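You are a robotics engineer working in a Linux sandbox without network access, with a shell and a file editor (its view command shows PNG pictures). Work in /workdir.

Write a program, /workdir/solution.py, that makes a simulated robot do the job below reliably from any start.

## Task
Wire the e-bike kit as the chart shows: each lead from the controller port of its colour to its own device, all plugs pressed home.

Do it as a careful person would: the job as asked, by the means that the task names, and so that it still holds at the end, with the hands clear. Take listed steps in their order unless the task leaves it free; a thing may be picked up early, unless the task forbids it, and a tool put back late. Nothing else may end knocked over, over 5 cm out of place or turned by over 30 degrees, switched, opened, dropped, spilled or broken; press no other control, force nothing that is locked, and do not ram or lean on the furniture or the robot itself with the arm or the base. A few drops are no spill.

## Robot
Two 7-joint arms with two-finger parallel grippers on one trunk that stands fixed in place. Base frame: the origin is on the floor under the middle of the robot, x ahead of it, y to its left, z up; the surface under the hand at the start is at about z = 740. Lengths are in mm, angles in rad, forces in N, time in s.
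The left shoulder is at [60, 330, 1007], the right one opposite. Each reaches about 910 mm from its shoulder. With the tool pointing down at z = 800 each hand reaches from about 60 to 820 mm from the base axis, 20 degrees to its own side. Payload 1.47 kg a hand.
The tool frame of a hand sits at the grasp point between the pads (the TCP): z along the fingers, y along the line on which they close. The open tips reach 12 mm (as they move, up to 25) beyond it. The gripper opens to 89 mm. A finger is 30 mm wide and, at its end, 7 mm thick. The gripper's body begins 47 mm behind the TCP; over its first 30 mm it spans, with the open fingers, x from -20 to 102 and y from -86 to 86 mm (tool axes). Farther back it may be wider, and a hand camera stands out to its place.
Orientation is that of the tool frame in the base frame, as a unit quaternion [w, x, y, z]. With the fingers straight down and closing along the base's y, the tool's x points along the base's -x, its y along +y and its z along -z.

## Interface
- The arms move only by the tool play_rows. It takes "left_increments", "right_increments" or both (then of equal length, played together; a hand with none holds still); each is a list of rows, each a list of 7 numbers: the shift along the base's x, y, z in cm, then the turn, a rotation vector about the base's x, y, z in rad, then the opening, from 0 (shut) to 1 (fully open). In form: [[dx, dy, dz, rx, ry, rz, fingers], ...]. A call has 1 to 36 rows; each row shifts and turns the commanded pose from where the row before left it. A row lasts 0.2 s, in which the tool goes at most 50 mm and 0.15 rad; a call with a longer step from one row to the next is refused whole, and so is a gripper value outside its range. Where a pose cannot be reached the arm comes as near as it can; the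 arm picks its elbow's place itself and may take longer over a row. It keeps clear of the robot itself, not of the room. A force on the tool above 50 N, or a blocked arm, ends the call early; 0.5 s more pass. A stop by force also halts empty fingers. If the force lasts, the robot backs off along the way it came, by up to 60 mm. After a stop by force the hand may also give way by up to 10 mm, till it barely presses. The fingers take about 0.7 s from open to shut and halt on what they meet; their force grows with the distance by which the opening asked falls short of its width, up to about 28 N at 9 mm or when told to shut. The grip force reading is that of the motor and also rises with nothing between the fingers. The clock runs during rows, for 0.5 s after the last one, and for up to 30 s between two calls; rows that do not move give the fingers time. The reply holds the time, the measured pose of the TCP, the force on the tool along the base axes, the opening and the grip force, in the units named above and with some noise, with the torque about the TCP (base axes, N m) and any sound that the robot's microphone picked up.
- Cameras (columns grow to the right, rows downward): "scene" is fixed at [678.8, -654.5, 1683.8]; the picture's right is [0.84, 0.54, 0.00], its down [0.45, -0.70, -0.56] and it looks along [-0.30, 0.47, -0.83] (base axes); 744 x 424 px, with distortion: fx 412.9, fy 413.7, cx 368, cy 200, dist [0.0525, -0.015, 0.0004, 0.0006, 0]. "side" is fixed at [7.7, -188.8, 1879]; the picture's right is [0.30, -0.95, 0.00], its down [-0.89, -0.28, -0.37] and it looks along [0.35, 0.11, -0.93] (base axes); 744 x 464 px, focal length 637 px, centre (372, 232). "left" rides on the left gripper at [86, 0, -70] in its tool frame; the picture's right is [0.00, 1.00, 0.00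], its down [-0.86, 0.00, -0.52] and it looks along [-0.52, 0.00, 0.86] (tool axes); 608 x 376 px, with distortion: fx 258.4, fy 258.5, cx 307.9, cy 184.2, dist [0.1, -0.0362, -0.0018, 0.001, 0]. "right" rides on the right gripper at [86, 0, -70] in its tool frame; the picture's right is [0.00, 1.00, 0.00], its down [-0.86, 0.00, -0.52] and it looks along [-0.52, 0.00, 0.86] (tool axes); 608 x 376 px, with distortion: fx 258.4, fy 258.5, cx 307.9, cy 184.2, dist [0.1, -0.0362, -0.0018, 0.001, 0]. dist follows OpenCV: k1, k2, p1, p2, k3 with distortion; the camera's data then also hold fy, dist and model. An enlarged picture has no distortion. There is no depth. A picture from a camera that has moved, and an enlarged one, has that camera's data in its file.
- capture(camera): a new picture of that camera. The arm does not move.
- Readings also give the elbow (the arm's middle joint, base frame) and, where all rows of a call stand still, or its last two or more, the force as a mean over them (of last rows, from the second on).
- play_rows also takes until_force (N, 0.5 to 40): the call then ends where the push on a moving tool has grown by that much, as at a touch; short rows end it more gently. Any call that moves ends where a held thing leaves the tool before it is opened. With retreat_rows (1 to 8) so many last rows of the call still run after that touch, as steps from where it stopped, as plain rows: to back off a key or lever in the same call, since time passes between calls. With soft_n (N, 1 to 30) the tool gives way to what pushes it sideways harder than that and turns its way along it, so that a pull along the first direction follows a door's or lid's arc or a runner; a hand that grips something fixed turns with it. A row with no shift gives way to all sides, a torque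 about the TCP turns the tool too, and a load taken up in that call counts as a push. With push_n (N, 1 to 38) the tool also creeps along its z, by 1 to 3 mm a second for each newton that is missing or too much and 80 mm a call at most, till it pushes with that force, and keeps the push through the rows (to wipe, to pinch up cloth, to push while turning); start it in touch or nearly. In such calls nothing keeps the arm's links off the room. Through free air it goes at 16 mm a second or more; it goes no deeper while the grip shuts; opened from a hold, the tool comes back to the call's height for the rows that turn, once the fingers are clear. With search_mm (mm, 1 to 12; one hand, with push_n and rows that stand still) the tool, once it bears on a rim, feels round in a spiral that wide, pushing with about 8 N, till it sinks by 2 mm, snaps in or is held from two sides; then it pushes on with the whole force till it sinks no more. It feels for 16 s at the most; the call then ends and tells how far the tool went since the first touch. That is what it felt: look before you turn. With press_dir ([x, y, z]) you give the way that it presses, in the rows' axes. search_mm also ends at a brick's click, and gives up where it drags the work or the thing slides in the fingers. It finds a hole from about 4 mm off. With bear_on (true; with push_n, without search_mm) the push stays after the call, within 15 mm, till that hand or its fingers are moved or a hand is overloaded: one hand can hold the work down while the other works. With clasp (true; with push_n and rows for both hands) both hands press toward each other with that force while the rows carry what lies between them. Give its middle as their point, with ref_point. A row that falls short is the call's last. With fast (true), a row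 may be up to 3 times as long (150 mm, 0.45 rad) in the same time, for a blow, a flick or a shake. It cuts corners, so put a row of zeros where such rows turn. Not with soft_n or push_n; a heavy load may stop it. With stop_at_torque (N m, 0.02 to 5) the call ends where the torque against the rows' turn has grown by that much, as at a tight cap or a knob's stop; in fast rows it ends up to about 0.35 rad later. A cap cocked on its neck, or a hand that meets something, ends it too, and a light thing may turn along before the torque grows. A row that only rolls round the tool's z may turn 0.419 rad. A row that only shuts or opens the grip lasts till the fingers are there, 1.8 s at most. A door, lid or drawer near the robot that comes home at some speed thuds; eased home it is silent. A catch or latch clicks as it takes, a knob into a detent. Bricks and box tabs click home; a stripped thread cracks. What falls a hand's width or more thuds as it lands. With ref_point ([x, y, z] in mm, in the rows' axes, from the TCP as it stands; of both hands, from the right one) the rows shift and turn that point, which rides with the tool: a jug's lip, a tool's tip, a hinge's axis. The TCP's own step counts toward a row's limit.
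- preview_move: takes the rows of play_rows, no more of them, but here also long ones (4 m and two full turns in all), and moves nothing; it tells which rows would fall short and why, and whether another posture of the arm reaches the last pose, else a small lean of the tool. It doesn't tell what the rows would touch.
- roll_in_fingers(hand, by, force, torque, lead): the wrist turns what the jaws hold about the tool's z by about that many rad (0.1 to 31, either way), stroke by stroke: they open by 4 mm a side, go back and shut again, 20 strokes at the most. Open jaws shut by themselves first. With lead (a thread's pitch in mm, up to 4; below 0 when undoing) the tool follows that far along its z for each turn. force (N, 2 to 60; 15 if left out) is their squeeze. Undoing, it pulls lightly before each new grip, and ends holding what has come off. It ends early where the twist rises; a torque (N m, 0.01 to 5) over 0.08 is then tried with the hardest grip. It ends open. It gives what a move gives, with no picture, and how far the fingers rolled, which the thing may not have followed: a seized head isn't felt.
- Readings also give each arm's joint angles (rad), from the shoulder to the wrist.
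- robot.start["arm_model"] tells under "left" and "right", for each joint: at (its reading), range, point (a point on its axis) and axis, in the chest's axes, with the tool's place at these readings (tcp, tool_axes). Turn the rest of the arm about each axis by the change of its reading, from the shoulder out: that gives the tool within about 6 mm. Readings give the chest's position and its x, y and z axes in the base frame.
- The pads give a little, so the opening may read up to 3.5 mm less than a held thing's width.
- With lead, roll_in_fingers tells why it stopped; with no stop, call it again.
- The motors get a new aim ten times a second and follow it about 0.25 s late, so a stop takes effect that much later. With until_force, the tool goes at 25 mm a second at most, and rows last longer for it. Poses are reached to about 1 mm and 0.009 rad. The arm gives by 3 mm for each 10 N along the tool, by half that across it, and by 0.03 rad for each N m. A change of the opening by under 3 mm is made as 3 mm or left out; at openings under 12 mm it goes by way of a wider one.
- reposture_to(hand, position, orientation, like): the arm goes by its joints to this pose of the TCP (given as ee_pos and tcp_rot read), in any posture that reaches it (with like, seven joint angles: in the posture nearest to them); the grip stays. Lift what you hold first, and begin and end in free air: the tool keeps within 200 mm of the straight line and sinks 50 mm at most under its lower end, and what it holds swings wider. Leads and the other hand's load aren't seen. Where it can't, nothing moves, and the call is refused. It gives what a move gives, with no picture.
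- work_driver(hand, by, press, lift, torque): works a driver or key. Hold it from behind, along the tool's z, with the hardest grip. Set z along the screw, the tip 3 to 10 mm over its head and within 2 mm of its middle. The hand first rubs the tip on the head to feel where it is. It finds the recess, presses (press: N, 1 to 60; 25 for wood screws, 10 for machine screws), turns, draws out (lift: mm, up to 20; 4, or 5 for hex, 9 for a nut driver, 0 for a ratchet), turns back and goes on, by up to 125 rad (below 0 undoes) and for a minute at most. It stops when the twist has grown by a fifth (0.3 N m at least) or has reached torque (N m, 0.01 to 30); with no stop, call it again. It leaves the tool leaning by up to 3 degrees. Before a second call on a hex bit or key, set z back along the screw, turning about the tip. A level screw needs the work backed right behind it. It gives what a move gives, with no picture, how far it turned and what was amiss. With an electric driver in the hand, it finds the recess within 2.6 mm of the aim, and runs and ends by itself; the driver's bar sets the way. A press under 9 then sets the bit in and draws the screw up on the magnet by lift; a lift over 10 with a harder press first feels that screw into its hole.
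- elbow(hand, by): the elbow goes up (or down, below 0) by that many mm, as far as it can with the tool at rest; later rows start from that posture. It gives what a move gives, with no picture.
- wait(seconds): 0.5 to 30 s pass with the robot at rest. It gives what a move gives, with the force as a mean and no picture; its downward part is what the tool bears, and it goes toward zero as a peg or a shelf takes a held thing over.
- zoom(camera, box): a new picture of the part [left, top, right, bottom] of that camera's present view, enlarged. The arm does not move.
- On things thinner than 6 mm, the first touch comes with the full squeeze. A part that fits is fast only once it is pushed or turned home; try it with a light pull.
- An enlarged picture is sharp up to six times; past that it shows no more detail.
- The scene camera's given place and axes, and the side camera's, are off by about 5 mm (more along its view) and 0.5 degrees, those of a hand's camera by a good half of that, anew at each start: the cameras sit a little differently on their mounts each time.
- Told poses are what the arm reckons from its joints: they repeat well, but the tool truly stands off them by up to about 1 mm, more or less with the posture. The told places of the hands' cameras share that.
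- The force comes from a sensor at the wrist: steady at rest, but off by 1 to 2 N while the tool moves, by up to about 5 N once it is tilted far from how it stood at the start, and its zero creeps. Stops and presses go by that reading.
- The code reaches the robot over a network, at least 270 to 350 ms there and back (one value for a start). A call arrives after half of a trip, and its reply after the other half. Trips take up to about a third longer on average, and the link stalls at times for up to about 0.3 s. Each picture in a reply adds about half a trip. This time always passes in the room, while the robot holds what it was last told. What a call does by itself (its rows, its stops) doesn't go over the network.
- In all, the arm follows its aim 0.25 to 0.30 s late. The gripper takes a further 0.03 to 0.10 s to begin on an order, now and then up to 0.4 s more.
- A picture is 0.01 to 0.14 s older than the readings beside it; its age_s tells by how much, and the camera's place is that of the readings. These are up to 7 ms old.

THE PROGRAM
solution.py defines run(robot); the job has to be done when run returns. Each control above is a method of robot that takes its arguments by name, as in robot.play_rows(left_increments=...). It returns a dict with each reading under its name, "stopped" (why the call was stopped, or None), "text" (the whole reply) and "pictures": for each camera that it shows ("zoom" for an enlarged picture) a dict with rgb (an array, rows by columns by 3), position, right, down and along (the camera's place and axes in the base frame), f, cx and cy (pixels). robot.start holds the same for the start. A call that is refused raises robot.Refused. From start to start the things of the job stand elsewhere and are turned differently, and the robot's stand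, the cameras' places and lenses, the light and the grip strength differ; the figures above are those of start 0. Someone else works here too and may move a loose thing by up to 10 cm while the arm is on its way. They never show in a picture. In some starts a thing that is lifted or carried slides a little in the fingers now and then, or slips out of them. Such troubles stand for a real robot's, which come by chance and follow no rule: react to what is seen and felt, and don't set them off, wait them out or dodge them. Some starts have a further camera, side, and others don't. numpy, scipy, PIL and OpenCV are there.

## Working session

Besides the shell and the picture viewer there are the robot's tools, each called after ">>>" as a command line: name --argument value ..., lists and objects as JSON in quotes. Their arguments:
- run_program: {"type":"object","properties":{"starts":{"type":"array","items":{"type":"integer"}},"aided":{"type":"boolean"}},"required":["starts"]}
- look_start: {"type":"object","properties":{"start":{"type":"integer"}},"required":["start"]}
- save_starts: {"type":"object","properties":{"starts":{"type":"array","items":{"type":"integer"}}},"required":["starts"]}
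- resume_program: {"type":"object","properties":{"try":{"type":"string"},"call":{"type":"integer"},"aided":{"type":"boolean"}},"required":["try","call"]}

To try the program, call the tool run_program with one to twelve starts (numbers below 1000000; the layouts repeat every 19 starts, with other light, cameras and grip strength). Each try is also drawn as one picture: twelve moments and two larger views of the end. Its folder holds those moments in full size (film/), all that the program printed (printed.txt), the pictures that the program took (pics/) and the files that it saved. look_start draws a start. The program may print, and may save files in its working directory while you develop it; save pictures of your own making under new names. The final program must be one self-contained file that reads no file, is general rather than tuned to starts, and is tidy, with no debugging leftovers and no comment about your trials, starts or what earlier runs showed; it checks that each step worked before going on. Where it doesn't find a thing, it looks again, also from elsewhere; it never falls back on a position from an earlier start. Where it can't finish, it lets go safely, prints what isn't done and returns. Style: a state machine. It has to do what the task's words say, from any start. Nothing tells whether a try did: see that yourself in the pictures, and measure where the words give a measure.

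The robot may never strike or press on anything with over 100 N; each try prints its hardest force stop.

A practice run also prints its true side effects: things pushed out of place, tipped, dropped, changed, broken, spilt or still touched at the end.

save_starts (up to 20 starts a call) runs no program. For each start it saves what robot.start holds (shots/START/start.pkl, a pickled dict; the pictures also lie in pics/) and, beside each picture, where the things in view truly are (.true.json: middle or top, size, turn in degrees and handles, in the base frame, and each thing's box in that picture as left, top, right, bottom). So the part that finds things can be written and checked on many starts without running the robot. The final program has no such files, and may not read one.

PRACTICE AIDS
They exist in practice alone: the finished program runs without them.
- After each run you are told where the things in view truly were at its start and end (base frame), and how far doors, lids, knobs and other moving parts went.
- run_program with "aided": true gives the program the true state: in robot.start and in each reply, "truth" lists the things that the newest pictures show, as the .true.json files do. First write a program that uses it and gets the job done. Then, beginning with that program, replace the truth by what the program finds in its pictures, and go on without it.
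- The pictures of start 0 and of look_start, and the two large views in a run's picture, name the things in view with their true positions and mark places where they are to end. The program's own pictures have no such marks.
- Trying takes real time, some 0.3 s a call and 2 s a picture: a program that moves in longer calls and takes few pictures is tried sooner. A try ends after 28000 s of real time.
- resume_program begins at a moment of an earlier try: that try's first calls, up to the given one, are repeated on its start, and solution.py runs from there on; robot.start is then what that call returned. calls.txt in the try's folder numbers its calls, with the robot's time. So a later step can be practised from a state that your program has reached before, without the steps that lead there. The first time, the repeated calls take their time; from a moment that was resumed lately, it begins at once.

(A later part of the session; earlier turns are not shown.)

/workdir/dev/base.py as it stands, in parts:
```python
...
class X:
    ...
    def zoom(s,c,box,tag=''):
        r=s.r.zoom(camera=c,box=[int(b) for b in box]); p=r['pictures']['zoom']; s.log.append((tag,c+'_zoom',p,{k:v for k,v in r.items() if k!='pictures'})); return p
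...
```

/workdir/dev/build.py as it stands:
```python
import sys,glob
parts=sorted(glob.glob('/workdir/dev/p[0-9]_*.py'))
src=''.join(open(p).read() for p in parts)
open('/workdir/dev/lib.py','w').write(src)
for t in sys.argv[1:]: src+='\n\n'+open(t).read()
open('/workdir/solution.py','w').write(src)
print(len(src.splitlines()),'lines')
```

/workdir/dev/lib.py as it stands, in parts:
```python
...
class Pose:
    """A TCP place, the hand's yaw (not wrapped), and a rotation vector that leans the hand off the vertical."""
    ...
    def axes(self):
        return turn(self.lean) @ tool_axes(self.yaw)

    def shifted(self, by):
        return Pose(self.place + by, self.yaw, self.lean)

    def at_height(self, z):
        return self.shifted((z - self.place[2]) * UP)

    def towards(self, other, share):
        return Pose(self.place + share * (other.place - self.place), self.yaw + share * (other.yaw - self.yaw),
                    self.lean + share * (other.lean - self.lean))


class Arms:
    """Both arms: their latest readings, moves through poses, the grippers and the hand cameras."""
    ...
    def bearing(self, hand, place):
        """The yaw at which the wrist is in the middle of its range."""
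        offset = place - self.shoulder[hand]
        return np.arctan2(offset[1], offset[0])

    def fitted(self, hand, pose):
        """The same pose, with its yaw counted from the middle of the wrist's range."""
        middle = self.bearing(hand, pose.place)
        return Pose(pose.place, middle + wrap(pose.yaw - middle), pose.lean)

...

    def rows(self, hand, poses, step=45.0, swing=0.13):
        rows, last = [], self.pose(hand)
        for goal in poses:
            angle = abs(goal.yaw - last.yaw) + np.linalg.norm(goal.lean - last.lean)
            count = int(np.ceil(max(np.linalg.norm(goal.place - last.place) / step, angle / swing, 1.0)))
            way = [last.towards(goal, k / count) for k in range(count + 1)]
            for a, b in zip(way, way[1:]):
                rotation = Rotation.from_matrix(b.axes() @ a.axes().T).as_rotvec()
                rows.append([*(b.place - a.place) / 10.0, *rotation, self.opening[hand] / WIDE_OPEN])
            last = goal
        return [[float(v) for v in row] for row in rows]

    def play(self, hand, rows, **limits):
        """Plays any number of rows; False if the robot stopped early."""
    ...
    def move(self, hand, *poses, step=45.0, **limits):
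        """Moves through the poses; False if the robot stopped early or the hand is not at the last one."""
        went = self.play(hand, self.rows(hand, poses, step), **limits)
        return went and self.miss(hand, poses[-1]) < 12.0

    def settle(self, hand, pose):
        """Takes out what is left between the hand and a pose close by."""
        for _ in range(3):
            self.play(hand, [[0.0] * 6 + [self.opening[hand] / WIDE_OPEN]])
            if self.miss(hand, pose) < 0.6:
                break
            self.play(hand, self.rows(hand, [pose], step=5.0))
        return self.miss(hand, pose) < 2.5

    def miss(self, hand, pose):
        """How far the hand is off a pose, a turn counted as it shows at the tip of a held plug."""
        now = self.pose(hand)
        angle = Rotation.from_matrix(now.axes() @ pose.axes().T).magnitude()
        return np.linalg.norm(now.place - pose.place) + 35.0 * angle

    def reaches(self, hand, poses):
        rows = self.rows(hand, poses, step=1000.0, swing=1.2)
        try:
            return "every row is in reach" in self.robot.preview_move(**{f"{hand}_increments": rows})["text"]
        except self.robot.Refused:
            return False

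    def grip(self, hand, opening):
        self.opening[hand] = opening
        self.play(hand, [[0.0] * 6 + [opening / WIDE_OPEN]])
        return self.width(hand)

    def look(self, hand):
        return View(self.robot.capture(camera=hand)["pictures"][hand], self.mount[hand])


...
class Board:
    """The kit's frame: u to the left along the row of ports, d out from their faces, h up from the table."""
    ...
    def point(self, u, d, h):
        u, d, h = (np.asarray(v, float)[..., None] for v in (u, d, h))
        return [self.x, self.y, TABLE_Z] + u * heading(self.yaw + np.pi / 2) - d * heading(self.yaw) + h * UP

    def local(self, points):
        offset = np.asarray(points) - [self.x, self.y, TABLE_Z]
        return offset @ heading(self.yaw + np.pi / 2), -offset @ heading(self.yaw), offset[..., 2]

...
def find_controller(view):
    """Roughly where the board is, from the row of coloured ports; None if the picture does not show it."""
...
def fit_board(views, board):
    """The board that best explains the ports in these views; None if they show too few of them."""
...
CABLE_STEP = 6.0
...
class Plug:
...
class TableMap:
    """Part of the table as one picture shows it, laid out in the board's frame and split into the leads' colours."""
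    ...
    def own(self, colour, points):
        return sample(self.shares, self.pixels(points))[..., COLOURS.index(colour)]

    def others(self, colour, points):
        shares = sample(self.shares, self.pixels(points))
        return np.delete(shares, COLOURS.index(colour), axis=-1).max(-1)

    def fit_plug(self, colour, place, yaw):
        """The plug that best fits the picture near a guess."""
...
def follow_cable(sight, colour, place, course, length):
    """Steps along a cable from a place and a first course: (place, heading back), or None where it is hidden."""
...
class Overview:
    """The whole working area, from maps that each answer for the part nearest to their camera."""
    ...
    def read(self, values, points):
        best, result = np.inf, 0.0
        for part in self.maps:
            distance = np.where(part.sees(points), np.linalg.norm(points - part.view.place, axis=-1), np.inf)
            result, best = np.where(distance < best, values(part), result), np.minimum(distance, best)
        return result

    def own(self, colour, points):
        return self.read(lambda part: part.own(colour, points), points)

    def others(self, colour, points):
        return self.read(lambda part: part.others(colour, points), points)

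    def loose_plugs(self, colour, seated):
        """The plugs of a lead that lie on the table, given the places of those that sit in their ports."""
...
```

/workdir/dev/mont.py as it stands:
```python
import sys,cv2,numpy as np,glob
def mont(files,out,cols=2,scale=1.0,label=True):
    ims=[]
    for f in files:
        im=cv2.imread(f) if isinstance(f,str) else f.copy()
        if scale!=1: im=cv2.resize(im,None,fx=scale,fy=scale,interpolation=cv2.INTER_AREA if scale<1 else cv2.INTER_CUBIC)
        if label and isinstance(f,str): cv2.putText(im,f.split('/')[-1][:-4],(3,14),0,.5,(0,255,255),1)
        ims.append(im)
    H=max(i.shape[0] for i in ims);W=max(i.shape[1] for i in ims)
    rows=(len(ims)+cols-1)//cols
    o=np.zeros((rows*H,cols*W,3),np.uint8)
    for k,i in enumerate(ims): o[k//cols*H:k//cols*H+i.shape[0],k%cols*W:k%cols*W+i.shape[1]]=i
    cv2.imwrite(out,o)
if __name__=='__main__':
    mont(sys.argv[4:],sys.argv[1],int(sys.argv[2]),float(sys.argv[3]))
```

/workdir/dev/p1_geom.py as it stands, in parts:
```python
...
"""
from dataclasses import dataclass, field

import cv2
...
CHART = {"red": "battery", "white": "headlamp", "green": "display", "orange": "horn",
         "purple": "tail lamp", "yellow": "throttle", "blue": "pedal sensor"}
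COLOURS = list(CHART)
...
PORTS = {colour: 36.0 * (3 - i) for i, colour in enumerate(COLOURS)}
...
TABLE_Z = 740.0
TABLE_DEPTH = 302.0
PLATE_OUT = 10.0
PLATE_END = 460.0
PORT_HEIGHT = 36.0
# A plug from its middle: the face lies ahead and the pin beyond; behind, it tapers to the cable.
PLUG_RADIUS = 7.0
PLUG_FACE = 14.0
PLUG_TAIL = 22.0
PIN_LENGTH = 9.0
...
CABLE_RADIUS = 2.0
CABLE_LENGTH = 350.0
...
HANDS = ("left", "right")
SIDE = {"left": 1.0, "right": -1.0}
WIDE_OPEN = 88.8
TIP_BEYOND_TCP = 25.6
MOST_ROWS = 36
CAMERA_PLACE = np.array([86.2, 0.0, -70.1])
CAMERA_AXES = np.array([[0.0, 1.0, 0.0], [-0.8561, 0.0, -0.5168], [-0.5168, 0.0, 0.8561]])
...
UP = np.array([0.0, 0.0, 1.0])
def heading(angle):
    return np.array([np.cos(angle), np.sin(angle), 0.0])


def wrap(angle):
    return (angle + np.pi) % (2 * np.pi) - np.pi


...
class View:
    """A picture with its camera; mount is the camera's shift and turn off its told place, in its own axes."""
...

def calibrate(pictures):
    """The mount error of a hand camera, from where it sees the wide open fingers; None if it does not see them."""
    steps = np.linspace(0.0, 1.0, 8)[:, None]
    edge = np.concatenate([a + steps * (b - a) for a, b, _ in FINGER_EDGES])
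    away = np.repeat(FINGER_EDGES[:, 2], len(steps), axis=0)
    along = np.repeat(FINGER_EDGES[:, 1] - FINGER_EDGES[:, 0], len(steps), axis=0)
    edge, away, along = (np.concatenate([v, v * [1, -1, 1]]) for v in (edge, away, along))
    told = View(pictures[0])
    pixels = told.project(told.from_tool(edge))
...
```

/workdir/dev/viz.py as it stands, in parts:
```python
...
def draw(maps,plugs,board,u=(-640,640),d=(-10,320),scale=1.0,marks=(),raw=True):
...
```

View /tmp/m.png

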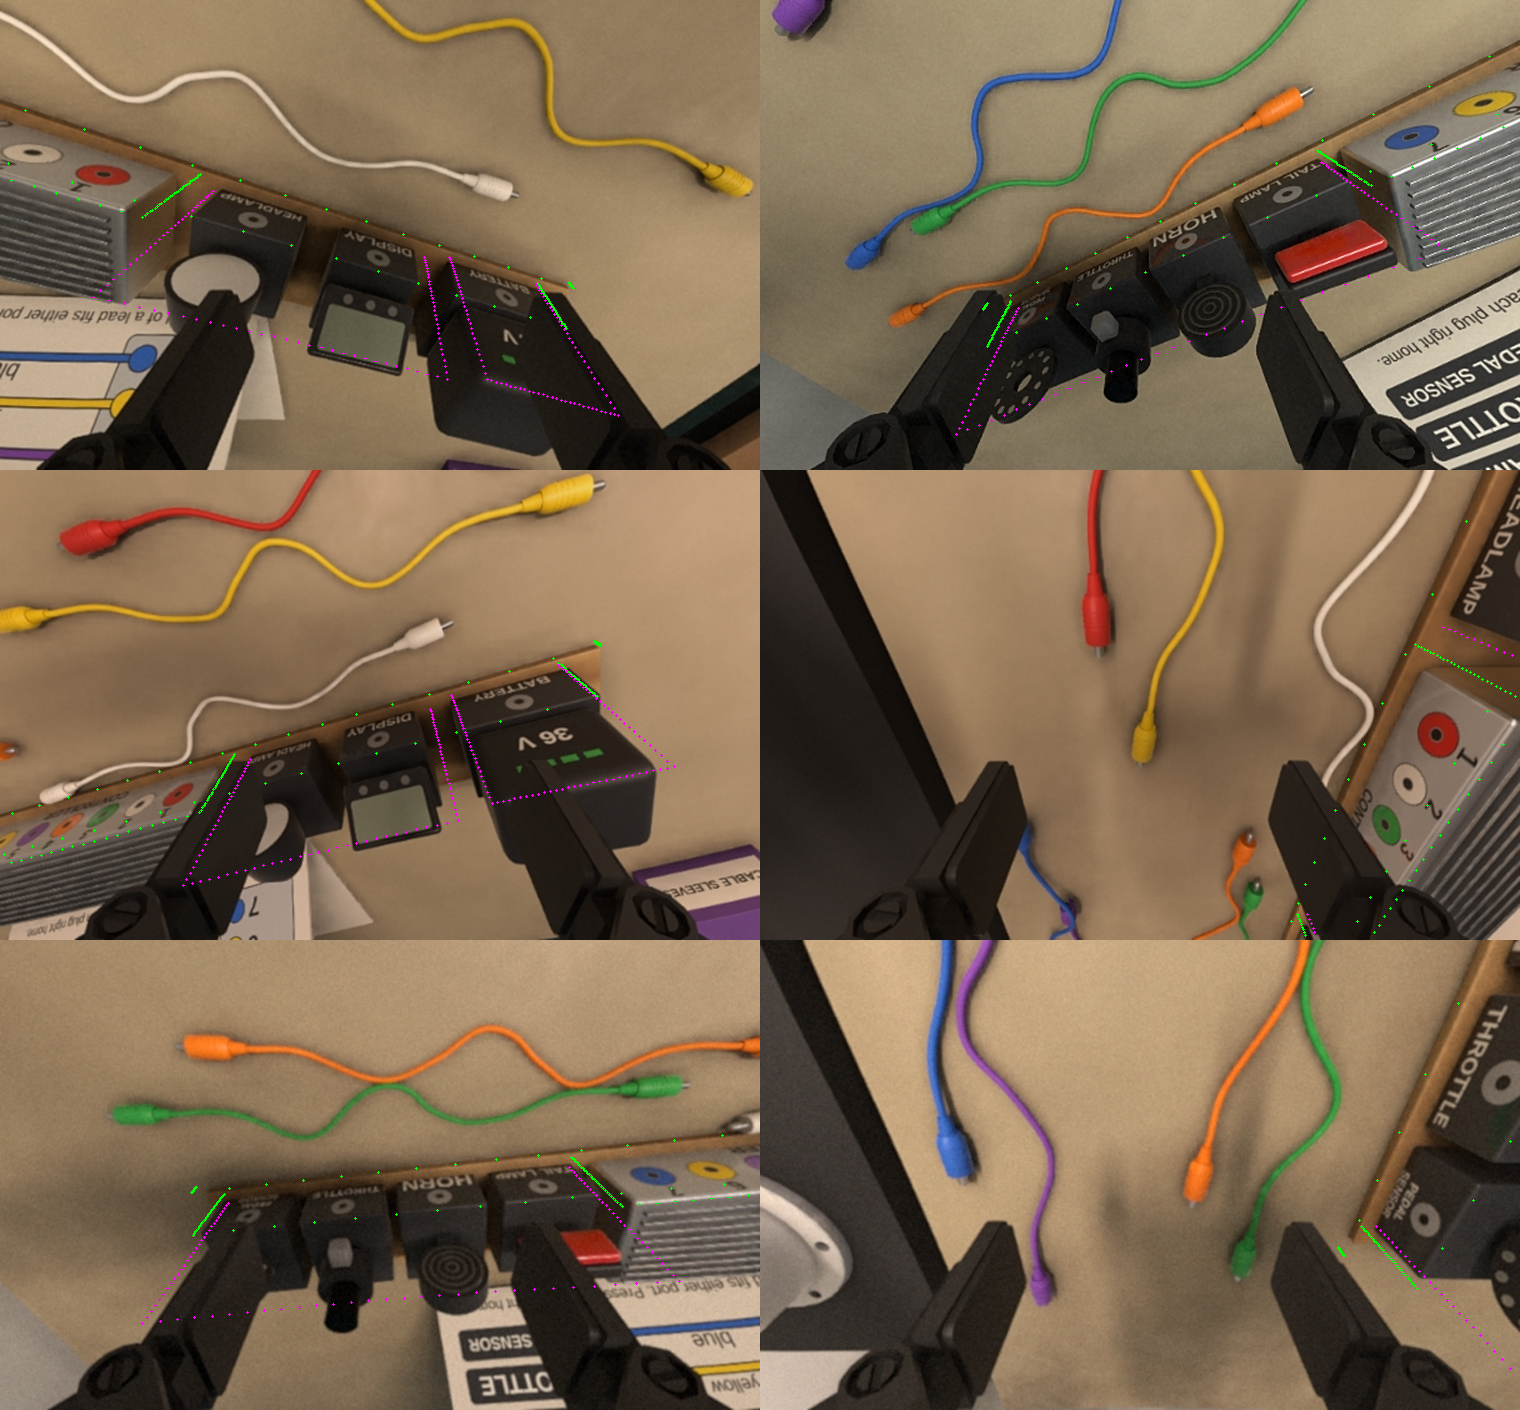

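```bash
cd /workdir; python3 - <<'E'
s=open('/workdir/dev/p2_arms.py').read()
s=s.replace('''    def rows(self, hand, poses, step=45.0, swing=0.13):
        rows, last = [], self.pose(hand)
        for goal in poses:
''','''    def strain(self, hand, pose):
        """0 for a pose that the arm takes with ease, rising to 1 at the edge of what it can take."""
        wrist = pose.place - WRIST_BEHIND_TCP * pose.axes()[:, 2] - self.shoulder[hand]
        out = np.hypot(wrist[0], wrist[1])
        stretch = np.hypot(out - WRIST_OFFSET, wrist[2])
        twist = abs(wrap(pose.yaw - self.bearing(hand, pose.place)))
        return max(0.0, (stretch - 520.0) / 118.0, (280.0 - out) / 88.0, (twist - 2.1) / 0.7)

    def route(self, hand, poses):
        """The poses, with a detour wherever the straight way would pass too near the arm's own foot."""
        way = [self.pose(hand)]
        for goal in poses:
            start, leg = (way[-1].place - self.shoulder[hand])[:2], (goal.place - way[-1].place)[:2]
            share = -start @ leg / max(leg @ leg, 1.0)
            nearest = start + share * leg
            if 0.05 < share < 0.95 and np.linalg.norm(nearest) < 240.0:
                push = nearest * (270.0 / max(np.linalg.norm(nearest), 1.0) - 1.0)
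                way.append(way[-1].towards(goal, share).shifted(np.append(push, 0.0)))
            way.append(goal)
        return way[1:]

    def rows(self, hand, poses, step=45.0, swing=0.13):
        rows, last = [], self.pose(hand)
        for goal in self.route(hand, poses):
''')
s=s.replace('''    def look(self, hand):
        return View(self.robot.capture(camera=hand)["pictures"][hand], self.mount[hand])
''','''    def travel(self, hand, pose, opening):
        """Takes an empty hand to a pose at a safe height, going straight up first."""
        here, goal = self.pose(hand), self.fitted(hand, pose)
        if here.place[2] < SAFE_Z - 5.0 and not self.move(hand, here.at_height(SAFE_Z)):
            return False
        self.opening[hand] = opening
        return self.move(hand, goal)

    def look(self, hand, box=None):
        if box is None:
            return View(self.robot.capture(camera=hand)["pictures"][hand], self.mount[hand])
        return View(self.robot.zoom(camera=hand, box=box)["pictures"]["zoom"], self.mount[hand])
''')
open('/workdir/dev/p2_arms.py','w').write(s)
s=open('/workdir/dev/p1_geom.py').read()
s=s.replace('MOST_ROWS = 36\n','''WRIST_BEHIND_TCP = 247.0
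WRIST_OFFSET = 76.0
MOST_ROWS = 36
SAFE_Z = TABLE_Z + 150.0
''')
s=s.replace("from dataclasses import dataclass, field\n","from dataclasses import dataclass, field, replace\nfrom enum import Enum, auto\nfrom functools import lru_cache\nfrom itertools import product\n")
s=s.replace('''PORT_HEIGHT = 36.0
''','''PORT_HEIGHT = 36.0
# What stands on the board, as blocks: right end, left end, how far out from the ports' faces, height.
BLOCKS = [(-PLATE_END, PLATE_END, PLATE_OUT, 8.0), (-440.0, 435.0, 0.0, 52.0), (-140.0, 140.0, 0.0, 65.0),
          (-440.0, -145.0, -5.0, 118.0), (155.0, 330.0, -10.0, 118.0), (350.0, 435.0, -2.0, 115.0)]
''')
open('/workdir/dev/p1_geom.py','w').write(s)
E
cat > dev/p5_plan.py <<'E'


# ---------------------------------------------------------------- planning
FLOAT = 0.7  # the gap kept between the fingertips and the table
GRIP_BEHIND = 5.0  # the TCP behind a plug's middle, so that its face stands clear of the pads
CARRY_HEIGHT = 62.0
LINE_UP = PLUG_FACE + PIN_LENGTH + 8.0  # a plug's middle out from its port's face before the push


@lru_cache(maxsize=None)
def hand_outline(opening):
    """Points on the outside of a hand, in its tool frame."""
    points = []
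    for up in np.arange(0.0, 141.0, 4.0):
        deep = np.interp(up, [0, 4, 45, 50, 68, 72, 100], [11, 16, 16, 10, 10, 20, 32])
        wide = opening / 2 + np.interp(up, [0, 11, 12, 37, 45, 68, 80, 90], [7, 7, 14, 14, 16, 52, 52, 44])
        points += [(x, y, up) for x in (-deep, 0.0, deep) for y in (-wide, 0.0, wide)]
    points += product((-56.0, -44.0), (-28.0, 0.0, 28.0), (103.0, 115.0, 140.0))
    points += product((70.0, 92.0, 114.0), (-25.0, 0.0, 25.0), (93.0, 105.0, 120.0))
    points += product((40.0, 55.0), (-12.0, 12.0), (112.0, 125.0))
    return np.array(points) * [1, 1, -1] + TIP_BEYOND_TCP * UP


def lowest_point(pose, opening):
    """The height over the table of the hand's lowest point."""
    return pose.place[2] + (hand_outline(opening) @ pose.axes()[2]).min() - TABLE_Z


def patch(place, yaw, along, across):
    """Points 2 mm apart over a rectangle on the table, given by its ranges along and across a heading."""
    grid = np.stack(np.meshgrid(np.arange(*along, 2.0), np.arange(*across, 2.0)), -1).reshape(-1, 2)
    return place + grid @ [heading(yaw), heading(yaw + np.pi / 2)]


@dataclass(frozen=True)
class Grasp:
    """A way to take a lead: by its plug, or by its cable so far from the plug."""
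    hand: str
    plug: Plug
    on_cable: float
    spot: np.ndarray
    yaw: float
    opening: float
    roll: float = 0.0
    pitch: float = 0.0
    port: str = None  # where the plug goes; None if it is only to be laid elsewhere

    def pose(self):
        """The hand just off the table, with the spot between its pads."""
        lean = self.roll * heading(self.yaw) + self.pitch * heading(self.yaw + np.pi / 2)
        pose = Pose(self.spot, self.yaw, lean)
        bite = np.array([10.0 * np.sign(self.pitch), 0.0, TIP_BEYOND_TCP - (self.spot[2] - TABLE_Z) + FLOAT])
        pose = pose.shifted(-pose.axes() @ bite)
        down = pose.axes()[:, 2]
        return pose.shifted(down * (FLOAT - lowest_point(pose, self.opening)) / down[2])

    def for_plug(self, plug):
        """The same grasp by the plug, where that is now seen."""
        yaw = plug.yaw if np.cos(self.yaw - plug.yaw) > 0.0 else plug.yaw + np.pi
        return replace(self, plug=plug, spot=plug.place - GRIP_BEHIND * heading(plug.yaw), yaw=yaw)


class Planner:
    """Chooses what to take next, how to take it and where to bring it."""

    def __init__(self, arms, boards):
        self.arms, self.boards, self.board = arms, boards, boards["right"]
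        self.seated = set()
        self.loose = {}
        self.overview = None
        self.failures = []

    def open_ports(self, colour):
        return [port for port in (colour, CHART[colour]) if port not in self.seated]

    def anchor(self, colour):
        """Where the cable leaves the lead's seated plug, if one of the two is seated."""
        ports = {colour, CHART[colour]} & self.seated
        return self.board.point(PORTS[ports.pop()], PLUG_FACE + PLUG_TAIL, PORT_HEIGHT) if ports else None

    def clearance(self, pose, opening):
        """How far the hand stays off the kit and its seated plugs."""
        blocks = BLOCKS + [(PORTS[port] - PLUG_RADIUS, PORTS[port] + PLUG_RADIUS, 40.0, PORT_HEIGHT + PLUG_RADIUS)
                           for port in self.seated]
        right, left, out, top = np.array(blocks).T[..., None]
        u, d, h = self.board.local(pose.place + hand_outline(opening) @ pose.axes().T)
        return np.maximum(np.maximum(right - u, u - left), np.maximum(d - out, h - top)).min()

    def effort(self, grasp):
        """What a grasp costs for the arm and by the kit's nearness; infinite if it is not possible."""
        pose = grasp.pose()
        strain = max(self.arms.strain(grasp.hand, p) for p in (pose, pose.at_height(SAFE_Z)))
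        if strain > 1.0:
            return np.inf
        clearance = self.clearance(pose, grasp.opening)
        if clearance < 3.0:
            return np.inf
        return 0.5 * strain + 2.0 / clearance + 3.0 * abs(grasp.roll) + abs(grasp.pitch) + 6.0 / grasp.opening

    def clutter(self, grasp):
        """What a grasp costs by the other leads under the fingers and by failures at the same spot."""
        wide = grasp.opening / 2 + 9.0
        under = patch(grasp.spot, grasp.yaw, (-18.0, 18.1), (-wide, wide))
        area = 4.0 * np.sum(self.overview.others(grasp.plug.colour, under) > 0.4)
        for other in (p for plugs in self.loose.values() for p in plugs if p is not grasp.plug):
            body = other.place + np.linspace(-12.0, 14.0, 5)[:, None] * heading(other.yaw)
            if np.linalg.norm((under[:, None] - body)[..., :2], axis=-1).min() < 5.0:
                area += 900.0
        failed = sum(np.linalg.norm((grasp.spot - spot)[:2]) < 15.0 for spot in self.failures)
        return area / (40.0 if grasp.on_cable else 300.0) + 1.5 * failed

    def seat_pose(self, hand, port, held, out, aside=0.0, above=0.0):
        """The hand's pose with the plug that it holds at held (tool frame) in line with a port, so far out from it."""
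        board = self.boards[hand]
        target = board.point(PORTS[port] + aside, out, PORT_HEIGHT + above)
        outward = np.sign((board.port(port) - self.arms.shoulder[hand]) @ heading(board.yaw + np.pi / 2))
        for roll in np.arange(0.0, 0.31, 0.05):
            pose = Pose(target, board.yaw, outward * roll * heading(board.yaw))
            home = pose.shifted(board.port(port) - target - pose.axes() @ held)
            if self.arms.strain(hand, home) < 0.9:
                break
        return pose.shifted(-pose.axes() @ held)

    def port_effort(self, hand, port):
        pose = self.seat_pose(hand, port, np.array([GRIP_BEHIND, 0.0, 19.0]), PLUG_FACE)
        strain = self.arms.strain(hand, pose)
        return np.inf if strain > 1.0 else 0.5 * strain + 6.0 * np.linalg.norm(pose.lean)

    def plug_grasps(self, plug, backwards=False):
        blank = Grasp("", plug, 0.0, plug.place, plug.yaw + np.pi * backwards, 0.0).for_plug(plug)
        shapes = [(26.0, 0.0), (21.0, 0.0), (21.0, 0.08), (21.0, -0.08), (20.0, 0.15), (20.0, -0.15)]
        return [replace(blank, hand=hand, opening=opening, roll=roll) for hand in HANDS for opening, roll in shapes]

    def cable_grasps(self, plug):
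        tail = plug.place - PLUG_TAIL * heading(plug.yaw)
        trail = follow_cable(self.overview, plug.colour, tail, plug.yaw + np.pi, 240.0)
        grasps = []
        for i in range(2, len(trail) - 2):
            if None not in trail[i - 2:i + 3]:
                chord = trail[i - 2][0] - trail[i + 2][0]
                spot = np.append(trail[i][0][:2], TABLE_Z + CABLE_RADIUS)
                for hand, flip, skew, pitch in product(HANDS, (0.0, np.pi), (0.0, 0.35, -0.35), (0.0, 0.3, -0.3)):
                    grasp = Grasp(hand, plug, PLUG_TAIL + (i + 1) * CABLE_STEP, spot,
                                  np.arctan2(chord[1], chord[0]) + flip + skew, 20.0, pitch=pitch)
                    grasps.append((2.0 * abs(skew) + grasp.on_cable / 60.0, grasp))
        return grasps

    def ways_to_wire(self, plug):
        """Grasps that bring this plug straight into a port, with their costs."""
        if plug.covered:
            return []
        ports, partners = self.open_ports(plug.colour), [p for p in self.loose[plug.colour] if p is not plug]
        ways = []
        for port in ports:
            cost = 0.0
            if len(ports) == 2 and partners:
                other_port = ports[1 - ports.index(port)]
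                lies = self.board.local(plug.place)[0] - self.board.local(partners[0].place)[0]
                doubled = 1.0 - np.linalg.norm(self.board.port(port) - partners[0].place) / 400.0
                cost = 2.0 * (lies * (PORTS[port] - PORTS[other_port]) < 0.0) + 1.5 * max(doubled, 0.0)
            reach = {hand: self.port_effort(hand, port) for hand in HANDS}
            ways += [(cost + reach[g.hand] + self.effort(g), replace(g, port=port)) for g in self.plug_grasps(plug)]
        ways = [(cost, grasp, self.clutter(grasp)) for cost, grasp in ways if cost < np.inf]
        return [(cost + clutter, grasp) for cost, grasp, clutter in ways if clutter < 2.9]

    def ways_to_shift(self, plug):
        """Grasps that serve to lay this plug elsewhere, with their costs."""
        ways = self.cable_grasps(plug)
        if not plug.covered:
            ways += [(0.0, grasp) for back in (False, True) for grasp in self.plug_grasps(plug, back)]
        rated = []
        for cost, grasp in sorted(ways, key=lambda way: way[0]):
            if len(rated) > 8 and cost > sorted(total for total, _ in rated)[8]:
                break
            cost += self.effort(grasp)
            if cost < np.inf:
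                rated.append((cost + self.clutter(grasp), grasp))
        return rated

    def burying(self, colour):
        """How badly this lead, once wired, would lie on the loose plugs of the others."""
        ends = np.array([PORTS[colour], PORTS[CHART[colour]]])
        half = np.ptp(ends) / 2
        bulge = np.sqrt(2 * (CABLE_LENGTH / np.pi) ** 2 - half ** 2) + PLUG_FACE + PLUG_TAIL
        cost = 0.0
        for plug in (p for other, plugs in self.loose.items() if other != colour for p in plugs):
            u, d, _ = self.board.local(plug.place)
            cost += np.clip(5.0 - 4.0 * (abs((u - ends.mean()) / (half + 15.0)) ** 3 + (d / (bulge + 15.0)) ** 3) ** (1 / 3),
                            0.0, 1.0)
        return cost

    def next_grasps(self):
        """Grasps worth trying, the best first: a lead that is begun is finished before the next."""
        leads = []
        for colour, plugs in self.loose.items():
            if plugs:
                ways = [way for plug in plugs for way in self.ways_to_wire(plug)]
                begun = len(self.open_ports(colour)) == 1
                failed = sum(np.linalg.norm(spot - plug.place) < 60.0 for spot in self.failures for plug in plugs)
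                cost = -20.0 if begun else self.burying(colour) + 0.3 * min([c for c, _ in ways] + [4.0])
                leads.append((cost + 25.0 * (failed > 3) + 5.0 * (not begun and len(plugs) < 2), colour, ways))
        for _, colour, ways in sorted(leads, key=lambda lead: lead[0]):
            yield from (grasp for _, grasp in sorted(ways, key=lambda way: way[0])[:6])
            ways = [way for plug in self.loose[colour] for way in self.ways_to_shift(plug)]
            yield from (grasp for _, grasp in sorted(ways, key=lambda way: way[0])[:6])

    def carry_way(self, grasp, pose, held):
        """From the table up, clear of the kit, along the front of it and down before the port."""
        hand, outward = grasp.hand, -heading(self.board.yaw)
        lifted = pose.shifted((CARRY_HEIGHT - PLUG_RADIUS) * UP)
        clear = lifted.shifted(max(0.0, 95.0 - self.board.local(pose.place)[1]) * outward)
        lane = 150.0 if self.anchor(grasp.plug.colour) is None else 85.0
        way = [self.seat_pose(hand, grasp.port, held, out, above=CARRY_HEIGHT - PORT_HEIGHT) for out in (lane, LINE_UP)]
        return [lifted, clear] + way + [self.seat_pose(hand, grasp.port, held, LINE_UP)]

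    def laying_poses(self, grasp):
        """Hand poses at the table that would leave the plug free and fit to be taken, the best first."""
        plug, anchor = grasp.plug, self.anchor(grasp.plug.colour)
        ports, (u, _, h) = self.open_ports(plug.colour), self.board.local(grasp.spot)
        ideal = min((self.board.point(PORTS[port], 160.0, PLUG_RADIUS) for port in ports),
                    key=lambda place: np.linalg.norm(place - plug.place))
        leash = np.linalg.norm((plug.place - grasp.spot)[:2])
        swings = [0.0] if grasp.on_cable else [wrap(yaw - plug.yaw) for yaw in self.board.yaw + np.radians([-80, 0, 80])]
        options = []
        for aside, out, swing in product(np.arange(-210.0, 211.0, 35.0), np.arange(110.0, 261.0, 30.0), swings):
            spot = self.board.point(u + aside, out, h)
            moved = spot - grasp.spot
            if anchor is not None and np.linalg.norm(spot - anchor) > CABLE_LENGTH - 30.0 - grasp.on_cable:
                continue
            if grasp.on_cable:
                trailing = plug.place - spot
                yaw = np.arctan2(trailing[1], trailing[0])
                place = spot + leash * heading(yaw) + (PLUG_RADIUS - h) * UP
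                if np.linalg.norm(trailing) < leash + 45.0:
                    continue
            else:
                yaw = plug.yaw + swing
                place = spot + GRIP_BEHIND * heading(yaw)
            cost = np.linalg.norm(moved) / 400.0 + np.linalg.norm(place - ideal) / 300.0 + 0.2 * abs(swing)
            cost += max(0.0, 110.0 - self.board.local(place)[1]) / 25.0 + max(0.0, out - 220.0) / 60.0
            options.append((cost, replace(grasp, spot=spot, yaw=grasp.yaw + swing), Plug(plug.colour, place, yaw, 1.0)))
        rated = []
        for cost, laying, laid in sorted(options, key=lambda option: option[0])[:80]:
            around = np.concatenate([patch(laid.place, laid.yaw, (-32.0, 34.0), (-28.0, 29.0)),
                                     patch(laying.spot, laying.yaw, (-18.0, 18.1), (-20.0, 21.0))])
            cost += self.effort(laying) + np.sum(self.overview.others(plug.colour, around) > 0.4) / 40.0
            takers = [g for g in self.plug_grasps(laid) if g.opening > 25.0]
            cost += min([3.0] + [self.effort(g) + self.port_effort(g.hand, port) for g in takers for port in ports])
            if cost < np.inf:
                rated.append((cost, laying.pose()))
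        return [pose for _, pose in sorted(rated, key=lambda pair: pair[0])[:5]]
E
cat > dev/p6_job.py <<'E'


# ---------------------------------------------------------------- the job
MOST_ROUNDS = 70
CLOSE_LOOK_BOX = [158, 50, 458, 236]
# Where the plug is tried next, aside and above, when its pin has met the face beside the hole.
PUSH_OFFSETS = [(0.0, 0.0), (0.0, 3.0), (0.0, -3.0), (3.0, 0.0), (-3.0, 0.0), (0.0, 6.0), (0.0, -6.0)]


class State(Enum):
    FIND_BOARD = auto()
    SURVEY = auto()
    LOOK = auto()
    CHOOSE = auto()
    AIM = auto()
    TAKE = auto()
    CARRY = auto()
    PUSH = auto()
    LAY_DOWN = auto()
    LET_GO = auto()
    INSPECT = auto()
    FINISH = auto()
    END = auto()


class Job:
    def __init__(self, robot):
        self.arms = Arms(robot)
        self.board = None
        self.planner = None
        self.grasp = None
        self.held = None  # the middle of the held plug in the tool frame
        self.rounds = 0
        self.fruitless_looks = 0
        self.inspections = 0
        self.unsure = set()

    def run(self):
        state = State.FIND_BOARD
        while state is not State.END:
            try:
                state = getattr(self, state.name.lower())()
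            except self.arms.robot.Refused as refusal:
                print(f"Refused in {state.name}: {refusal}")
                state = State.END if state is State.FINISH else State.FINISH

    # ------------------------------------------------------------ getting about
    def park(self, hand):
        y = SIDE[hand] * 480.0
        if self.board:
            y = np.clip(SIDE[hand] * 540.0, self.board.y - 600.0, self.board.y + 600.0)
        pose = Pose(np.array([330.0, y, TABLE_Z + 260.0]), 0.0)
        return self.arms.miss(hand, pose) < 12.0 or self.arms.travel(hand, pose, WIDE_OPEN)

    def go(self, hand, pose, opening=WIDE_OPEN):
        """Brings an empty hand to a pose over the table, with the other one out of its way."""
        self.park(HANDS[1 - HANDS.index(hand)])
        return self.arms.travel(hand, pose, opening)

    def view_from(self, pose, hand=None):
        """A picture from this pose, with the hand that takes it most easily; None if none gets there."""
        hands = [hand] if hand else sorted(HANDS, key=lambda h: np.linalg.norm(pose.place - self.arms.shoulder[h]))
        for hand in hands:
            if self.arms.strain(hand, pose) <= 1.0 and self.go(hand, pose):
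                self.arms.stand(hand)
                return self.arms.look(hand)
        return None

    def facing(self, hand, target, out, up):
        """The pose whose camera looks at a place on the kit from the front, as squarely as the wrist allows."""
        middle = self.arms.bearing(hand, target)
        yaw = middle + np.clip(wrap(np.pi - middle), -2.55, 2.55)
        return Pose(target + (out - CAMERA_PLACE[0]) * heading(yaw) + (up + CAMERA_PLACE[2]) * UP, yaw)

    def lookout(self, u, up, tilt=0.0):
        """The pose whose camera looks back over the table from above the ports' faces."""
        pose = Pose(self.board.point(u, 14.0, up), self.board.yaw, -tilt * heading(self.board.yaw + np.pi / 2))
        return pose.shifted(-pose.axes() @ CAMERA_PLACE)

    # ------------------------------------------------------------ the states
    def find_board(self):
        pictures = self.arms.robot.start["pictures"]
        for camera in sorted(pictures, key=lambda name: name not in HANDS):
            self.board = self.board or find_controller(View(pictures[camera]))
        for x, y in product((550.0, 700.0), (0.0, -300.0, 300.0)):
            if self.board is None:
                hand = "left" if y > 0.0 else "right"
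                view = self.view_from(self.facing(hand, np.array([x, y, TABLE_Z]), 290.0, 360.0), hand)
                self.board = view and find_controller(view)
        return State.SURVEY if self.board else State.FINISH

    def survey(self):
        """Measures the ports with each hand's own camera, after finding how that camera sits on its mount."""
        arms, views = self.arms, {}
        for hand in HANDS:
            fronts = [self.view_from(self.facing(hand, self.board.point(u, 0.0, PORT_HEIGHT), 150.0, 200.0), hand)
                      for u in (0.0, SIDE[hand] * 260.0)]
            pictures = [view.picture for view in fronts if view]
            for u in SIDE[hand] * np.array([250.0, 130.0, 370.0]):
                over_table = Pose(self.board.point(u, 150.0, SAFE_Z - TABLE_Z), self.board.yaw + SIDE[hand] * np.pi / 2)
                view = self.view_from(over_table, hand)
                mount = view and calibrate(pictures + [view.picture])
                if mount is not None:
                    arms.mount[hand] = mount
                    break
            views[hand] = [View(picture, arms.mount[hand]) for picture in pictures]
        self.board = fit_board(views["left"] + views["right"], self.board)
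        if self.board is None:
            self.rounds += 1
            return State.FIND_BOARD if self.rounds < 3 else State.FINISH
        self.planner = Planner(arms, {hand: fit_board(views[hand], self.board) or self.board for hand in HANDS})
        return State.LOOK

    def look(self):
        """Finds the loose plugs; looks from more places when one is missing or nothing could be done last time."""
        planner, maps = self.planner, []
        self.rounds += 1
        if self.rounds > MOST_ROUNDS:
            return State.FINISH
        if len(planner.seated) == len(PORTS) or "pop" in " ".join(self.arms.sounds):
            return State.INSPECT
        for lookouts in ([(280.0, 385.0), (-280.0, 385.0)], [(0.0, 385.0), (430.0, 300.0), (-430.0, 300.0)]):
            for u, up in sorted(lookouts, key=lambda at: np.linalg.norm(self.lookout(*at).place - self.last_place())):
                view = self.view_from(self.lookout(u, up, 0.03))
                if view:
                    maps.append(TableMap(view, self.board, WIDE_OPEN, (u - 400.0, u + 400.0), (-5.0, TABLE_DEPTH)))
            planner.overview, planner.loose = Overview(maps), {}
            for colour in filter(planner.open_ports, COLOURS):
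                seated = [self.board.point(PORTS[port], PLUG_FACE, PORT_HEIGHT)
                          for port in {colour, CHART[colour]} & planner.seated]
                planner.loose[colour] = planner.overview.loose_plugs(colour, seated)
            if not self.fruitless_looks and all(len(plugs) == len(planner.open_ports(colour))
                                                for colour, plugs in planner.loose.items()):
                break
        return State.CHOOSE

    def last_place(self):
        return self.grasp.spot if self.grasp else np.zeros(3)

    def choose(self):
        arms, planner = self.arms, self.planner
        for grasp in planner.next_grasps():
            pose = arms.fitted(grasp.hand, grasp.pose())
            if grasp.port:
                way = planner.carry_way(grasp, pose, (grasp.plug.place - pose.place) @ pose.axes())
            else:
                way = [arms.fitted(grasp.hand, laid) for laid in planner.laying_poses(grasp)[:1]]
            self.park(HANDS[1 - HANDS.index(grasp.hand)])
            if way and arms.reaches(grasp.hand, [pose.at_height(SAFE_Z), pose] + way):
                self.grasp, self.fruitless_looks = grasp, 0
                return State.AIM
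        self.fruitless_looks += 1
        return State.LOOK if self.fruitless_looks < 3 else State.INSPECT

    def aim(self):
        """Looks closely from above the grasp and corrects it; the lead may have been moved meanwhile."""
        arms, grasp = self.arms, self.grasp
        if not self.go(grasp.hand, grasp.pose().at_height(SAFE_Z), grasp.opening):
            return self.failed()
        arms.stand(grasp.hand)
        board = self.planner.boards[grasp.hand]
        u, d, _ = board.local(grasp.spot)
        close = TableMap(arms.look(grasp.hand, CLOSE_LOOK_BOX), board, grasp.opening, (u - 70.0, u + 70.0),
                         (max(d - 70.0, -5.0), d + 70.0), 0.7, grasp.spot[2] - TABLE_Z)
        if grasp.on_cable:
            around = patch(grasp.spot, grasp.yaw, (-6.0, 6.1), (-14.0, 14.1))
            weight = close.own(grasp.plug.colour, around) ** 2
            if weight.sum() < 4.0:
                return self.failed()
            across = heading(grasp.yaw + np.pi / 2)
            grasp = replace(grasp, spot=grasp.spot + across * (weight @ (around - grasp.spot) @ across) / weight.sum())
        else:
            seen = [plug for plug in close.plugs(grasp.plug.colour) if np.linalg.norm(plug.place - grasp.plug.place) < 25.0]
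            plug = max(seen, key=lambda p: p.likeness, default=None)
            if plug is None or plug.covered or abs(wrap(plug.yaw - grasp.plug.yaw)) > 0.8:
                return self.failed()
            grasp = grasp.for_plug(plug)
        if self.planner.clearance(grasp.pose(), grasp.opening) < 1.5:
            return self.failed()
        self.grasp = grasp
        return State.TAKE

    def take(self):
        """Feels for the table with the fingers about the lead, then shuts them."""
        arms, grasp, hand = self.arms, self.grasp, self.grasp.hand
        pose = arms.fitted(hand, grasp.pose())
        if not arms.move(hand, pose.at_height(SAFE_Z)):
            return self.failed()
        if not (arms.move(hand, pose.shifted(18.0 * UP), until_force=6.0) and arms.settle(hand, pose.shifted(18.0 * UP))):
            return self.failed()
        arms.move(hand, pose.shifted(5.0 * UP), step=4.0, until_force=3.0) \
            and arms.move(hand, pose.shifted(-4.0 * UP), step=1.0, until_force=3.0)
        arms.move(hand, arms.pose(hand).shifted(FLOAT * UP))
        raised = lowest_point(arms.pose(hand), grasp.opening) - FLOAT
        if raised > (2.0 if grasp.on_cable else 6.0):
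            return self.failed()
        low, high = (1.5, 6.5) if grasp.on_cable else (12.0, 15.6)
        width = arms.grip(hand, 0.0)
        if not grasp.on_cable and high < width < 20.0 and raised < 2.0:
            arms.grip(hand, grasp.opening)
            arms.move(hand, arms.pose(hand).shifted(3.3 * UP))
            width = arms.grip(hand, 0.0)
        if not low < width < high:
            return self.failed()
        pose = arms.pose(hand)
        self.held = (grasp.plug.place - pose.place) @ pose.axes() * [1.0, 0.0, 1.0]
        return State.CARRY if grasp.port else State.LAY_DOWN

    def holding(self):
        return self.arms.width(self.grasp.hand) > (1.5 if self.grasp.on_cable else 11.0)

    def carry(self):
        arms, grasp = self.arms, self.grasp
        way = self.planner.carry_way(grasp, arms.pose(grasp.hand), self.held)
        arrived = arms.move(grasp.hand, *way, until_force=6.0)
        if not self.holding():
            return State.LET_GO
        return State.PUSH if arrived else State.LAY_DOWN

    def push(self):
        """Pushes the plug straight at its port, a little aside each time that it meets the face."""
        arms, planner, hand, port = self.arms, self.planner, self.grasp.hand, self.grasp.port
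        for aside, above in PUSH_OFFSETS:
            before = planner.seat_pose(hand, port, self.held, LINE_UP, aside, above)
            if not (arms.move(hand, before, step=5.0, until_force=8.0) and arms.settle(hand, before)):
                break
            if self.press_home(hand, port, before):
                planner.seated.add(port)
                return State.LET_GO
            arms.move(hand, before, step=5.0)
            if not self.holding():
                return State.LET_GO
        return State.LAY_DOWN

    def press_home(self, hand, port, before):
        """Presses the held plug on from a pose in line with its port; True if it went home."""
        arms, board = self.arms, self.planner.boards[hand]
        for force in (22.0, 32.0):
            heard = len(arms.sounds)
            arms.move(hand, before.shifted((LINE_UP - PLUG_FACE + 12.0) * heading(board.yaw)), step=1.0, until_force=force)
            if "snap" in " ".join(arms.sounds[heard:]):
                return True
            pose = arms.pose(hand)
            if board.local(pose.place + pose.axes() @ self.held)[1] - PLUG_FACE > 5.5:
                return False
        return False

    def lay_down(self):
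        """Lays what the hand holds on a free part of the table."""
        arms, grasp, hand = self.arms, self.grasp, self.grasp.hand
        here = arms.pose(hand)
        lifted = here.at_height(TABLE_Z + TIP_BEYOND_TCP + (40.0 if grasp.on_cable else CARRY_HEIGHT))
        clear = lifted.shifted(-max(0.0, 95.0 - self.board.local(here.place)[1]) * heading(self.board.yaw))
        if not grasp.on_cable:
            place = np.append((here.place + here.axes() @ self.held)[:2], TABLE_Z + PLUG_RADIUS)
            plug = replace(grasp.plug, place=place, yaw=here.yaw + grasp.plug.yaw - grasp.yaw)
            grasp = replace(grasp, yaw=here.yaw).for_plug(plug)
        for pose in self.planner.laying_poses(grasp):
            pose = arms.fitted(hand, pose)
            way = [lifted, clear, pose.at_height(lifted.place[2])]
            if arms.reaches(hand, way + [pose]) and arms.move(hand, *way, until_force=6.0):
                break
        pose = arms.pose(hand)
        down = pose.shifted((FLOAT + 1.0 - lowest_point(pose, grasp.opening)) * UP)
        if self.planner.clearance(down, grasp.opening) > 1.5:
            arms.move(hand, down, step=4.0, until_force=4.0)
        return State.LET_GO

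    def failed(self):
        self.planner.failures.append(self.grasp.spot)
        return State.LET_GO

    def let_go(self):
        arms, hand = self.arms, self.grasp.hand
        arms.grip(hand, max(self.grasp.opening, 22.0))
        if arms.pose(hand).place[2] < SAFE_Z - 5.0:
            arms.move(hand, arms.pose(hand).at_height(SAFE_Z))
        return State.LOOK

    def inspect(self):
        """Looks at the seated plugs from close above: forgets those that are out, presses those that stand off."""
        planner = self.planner
        self.arms.sounds.clear()
        self.inspections += 1
        gaps = {}
        for middle in (290.0, 0.0, -290.0):
            ports = [port for port in planner.seated if abs(PORTS[port] - middle) < 145.0]
            view = ports and self.view_from(self.lookout(middle, 235.0, 0.15))
            if view:
                strip = TableMap(view, self.board, WIDE_OPEN, (middle - 170.0, middle + 170.0), (-5.0, 110.0), 0.7, PORT_HEIGHT)
                for port in ports:
                    colour = port if port in CHART else next(c for c in CHART if CHART[c] == port)
                    plug = strip.fit_plug(colour, self.board.point(PORTS[port], PLUG_FACE, PORT_HEIGHT), self.board.yaw)
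                    u, d, _ = self.board.local(plug.place)
                    gaps[port] = (plug.likeness, u - PORTS[port], d - PLUG_FACE, plug.yaw)
        self.gaps = gaps
        return State.FINISH if len(planner.seated) == len(PORTS) or self.fruitless_looks >= 3 else State.LOOK

    def finish(self):
        for hand in HANDS:
            self.park(hand)
        seated = self.planner.seated if self.planner else set()
        missing = [port for port in PORTS if port not in seated]
        print("Not plugged in: " + ", ".join(missing) if missing else "All seven leads are wired.")
        return State.END


def run(robot):
    Job(robot).run()
E
python3 - <<'E'
s=open('/workdir/dev/p2_arms.py').read()
s=s.replace('''    def settle(self, hand, pose):
        """Takes out what is left between the hand and a pose close by."""
        for _ in range(3):
            self.play(hand, [[0.0] * 6 + [self.opening[hand] / WIDE_OPEN]])
''','''    def stand(self, hand):
        self.play(hand, [[0.0] * 6 + [self.opening[hand] / WIDE_OPEN]])

    def settle(self, hand, pose):
        """Takes out what is left between the hand and a pose close by."""
        for _ in range(3):
            self.stand(hand)
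''')
s=s.replace('''        self.play(hand, [[0.0] * 6 + [opening / WIDE_OPEN]])
''','''        self.stand(hand)
''')
open('/workdir/dev/p2_arms.py','w').write(s)
E
cat > dev/t_trace.py <<'E'
# ---- development tracing only
import pickle as _pk, traceback as _tb
_LOG=open('trace.txt','w'); _SNAP=[]
def _log(*a): print(*a,file=_LOG,flush=True)
np.set_printoptions(precision=1,suppress=True,linewidth=200)
def _loc(j,p): return '(%.0f,%.0f,%.1f)'%tuple(j.board.local(p)) if j.board else str(p)
class _Proxy:
    def __init__(s,r): s._r=r; s.start=r.start; s.Refused=r.Refused; s.n=0; s.job=None
    def __getattr__(s,k):
        f=getattr(s._r,k)
        def g(**kw):
            s.n+=1; r=f(**kw)
            if k=='play_rows':
                h='left' if 'left_increments' in kw else 'right'; rows=kw[h+'_increments']
                _log('     #%d t%.0f %s n%d uf=%s -> %s F%s w%.1f j7 %.2f %s %s'%(s.n,r['clock'],h[0],len(rows),kw.get('until_force'),_loc(s.job,np.array(r[h+'_ee_pos'])),r[h+'_contact_force'],r[h+'_grip_width'],r[h+'_joint angles'][6],'HEARD %s'%r['heard'] if r.get('heard') else '',('STOP '+r['stopped'][:70]) if r['stopped'] else ''))
            elif k=='preview_move':
                if 'every row' not in r['text']: _log('     #%d preview'%s.n,r['text'][:200].replace('\n',' '))
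            else: _log('     #%d %s %s'%(s.n,k,kw.get('camera')))
            return r
        return g
def _wrap(name):
    f=getattr(Job,name)
    def g(j):
        _log('== %s #%d'%(name.upper(),j.arms.robot.n)); r=f(j); P=j.planner
        if name=='survey' and P: _log('   boards',P.boards,j.arms.mount)
        if name=='look' and r is State.CHOOSE:
            _log('   loose',' '.join('%s%s/%.0f/%.2f%s'%(p.colour[0],_loc(j,p.place)[:-5]+')',np.degrees(p.yaw),p.likeness,'C'*bool(p.covered)) for ps in P.loose.values() for p in ps))
            _SNAP.append(dict(n=j.arms.robot.n,views=[(m.view.picture,np.concatenate([m.view.mount]),m.us[0],m.us[-1]) for m in P.overview.maps],seated=set(P.seated),loose=[(p.colour,p.place,p.yaw,p.likeness,p.covered) for ps in P.loose.values() for p in ps],failures=list(P.failures)))
        if name in('choose','aim') and r in(State.AIM,State.TAKE):
            G=j.grasp; _log('   GRASP %s %s port=%s cable=%.0f spot=%s yaw=%.0f open=%.0f roll=%.2f pitch=%.2f like=%.2f'%(G.hand,G.plug.colour,G.port,G.on_cable,_loc(j,G.spot),np.degrees(G.yaw),G.opening,G.roll,G.pitch,G.plug.likeness))
            if name=='choose': _SNAP[-1]['spot']=G.spot
        if name=='take' and r is not State.LET_GO: _log('   held',j.held)
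        if name=='inspect': _log('   gaps',{k:np.round(v,2).tolist() if v is not None else None for k,v in getattr(j,'gaps',{}).items()})
        if (name,r.name) in (('aim','LET_GO'),('take','LET_GO'),('carry','LET_GO'),('carry','LAY_DOWN'),('push','LAY_DOWN'),('choose','LOOK'),('choose','INSPECT')): _log('   TROUBLE',name,'->',r.name)
        return r
    setattr(Job,name,g)
for _s in State:
    if _s is not State.END: _wrap(_s.name.lower())
_vi=View.__init__
def _vinit(s,picture,mount=(0.,)*6): _vi(s,picture,mount); s.mount=np.array(mount)
View.__init__=_vinit
def run(robot):
    p=_Proxy(robot); j=Job(p); p.job=j
    try: j.run()
    except Exception: _log(_tb.format_exc()); print(_tb.format_exc()[-600:])
    for s in _SNAP:
        s['views']=[({k:(cv2.imencode('.png',v)[1] if k=='rgb' else v) for k,v in p.items()},m,a,b) for p,m,a,b in s['views']]
    if j.planner: _pk.dump(dict(snaps=_SNAP,board=(j.board.x,j.board.y,j.board.yaw),boards={h:(b.x,b.y,b.yaw) for h,b in j.planner.boards.items()},mount=j.arms.mount),open('snap.pkl','wb'))
E
cat > dev/show.py <<'E'
import sys,pickle; sys.path.insert(0,'/workdir/dev')
from lib import *
from viz import draw
from mont import mont
def load(run):
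    D=pickle.load(open(f'/workdir/runs/{run}/snap.pkl','rb')); D['B']=Board(*D['board']); return D
def maps_of(D,s):
    return [TableMap(View({**p,'rgb':cv2.imdecode(p['rgb'],1)},m),D['B'],WIDE_OPEN,(a,b+1),(-5,TABLE_DEPTH)) for p,m,a,b in s['views']]
if __name__=='__main__':
    D=load(sys.argv[1]); sel=[int(a) for a in sys.argv[2:]] or range(len(D['snaps'])); ims=[]
    sc=0.62 if len(sel)>4 else 1.2
    for i in sel:
        s=D['snaps'][i]; im=draw(maps_of(D,s),[Plug(*p) for p in s['loose']],D['B'],u=(-600,600),d=(-5,300),scale=sc,marks=[s['spot']] if 'spot' in s else [])
        cv2.putText(im,'%d #%d'%(i,s['n']),(3,im.shape[0]-5),0,.5,(0,255,255),1); ims.append(im)
    mont(ims,'/tmp/m.png',2 if len(sel)>4 else 1)
E
python3 dev/build.py dev/t_trace.py; python3 -c "import sys; sys.path.insert(0,'dev'); import lib"
```

```text
1241 lines
```

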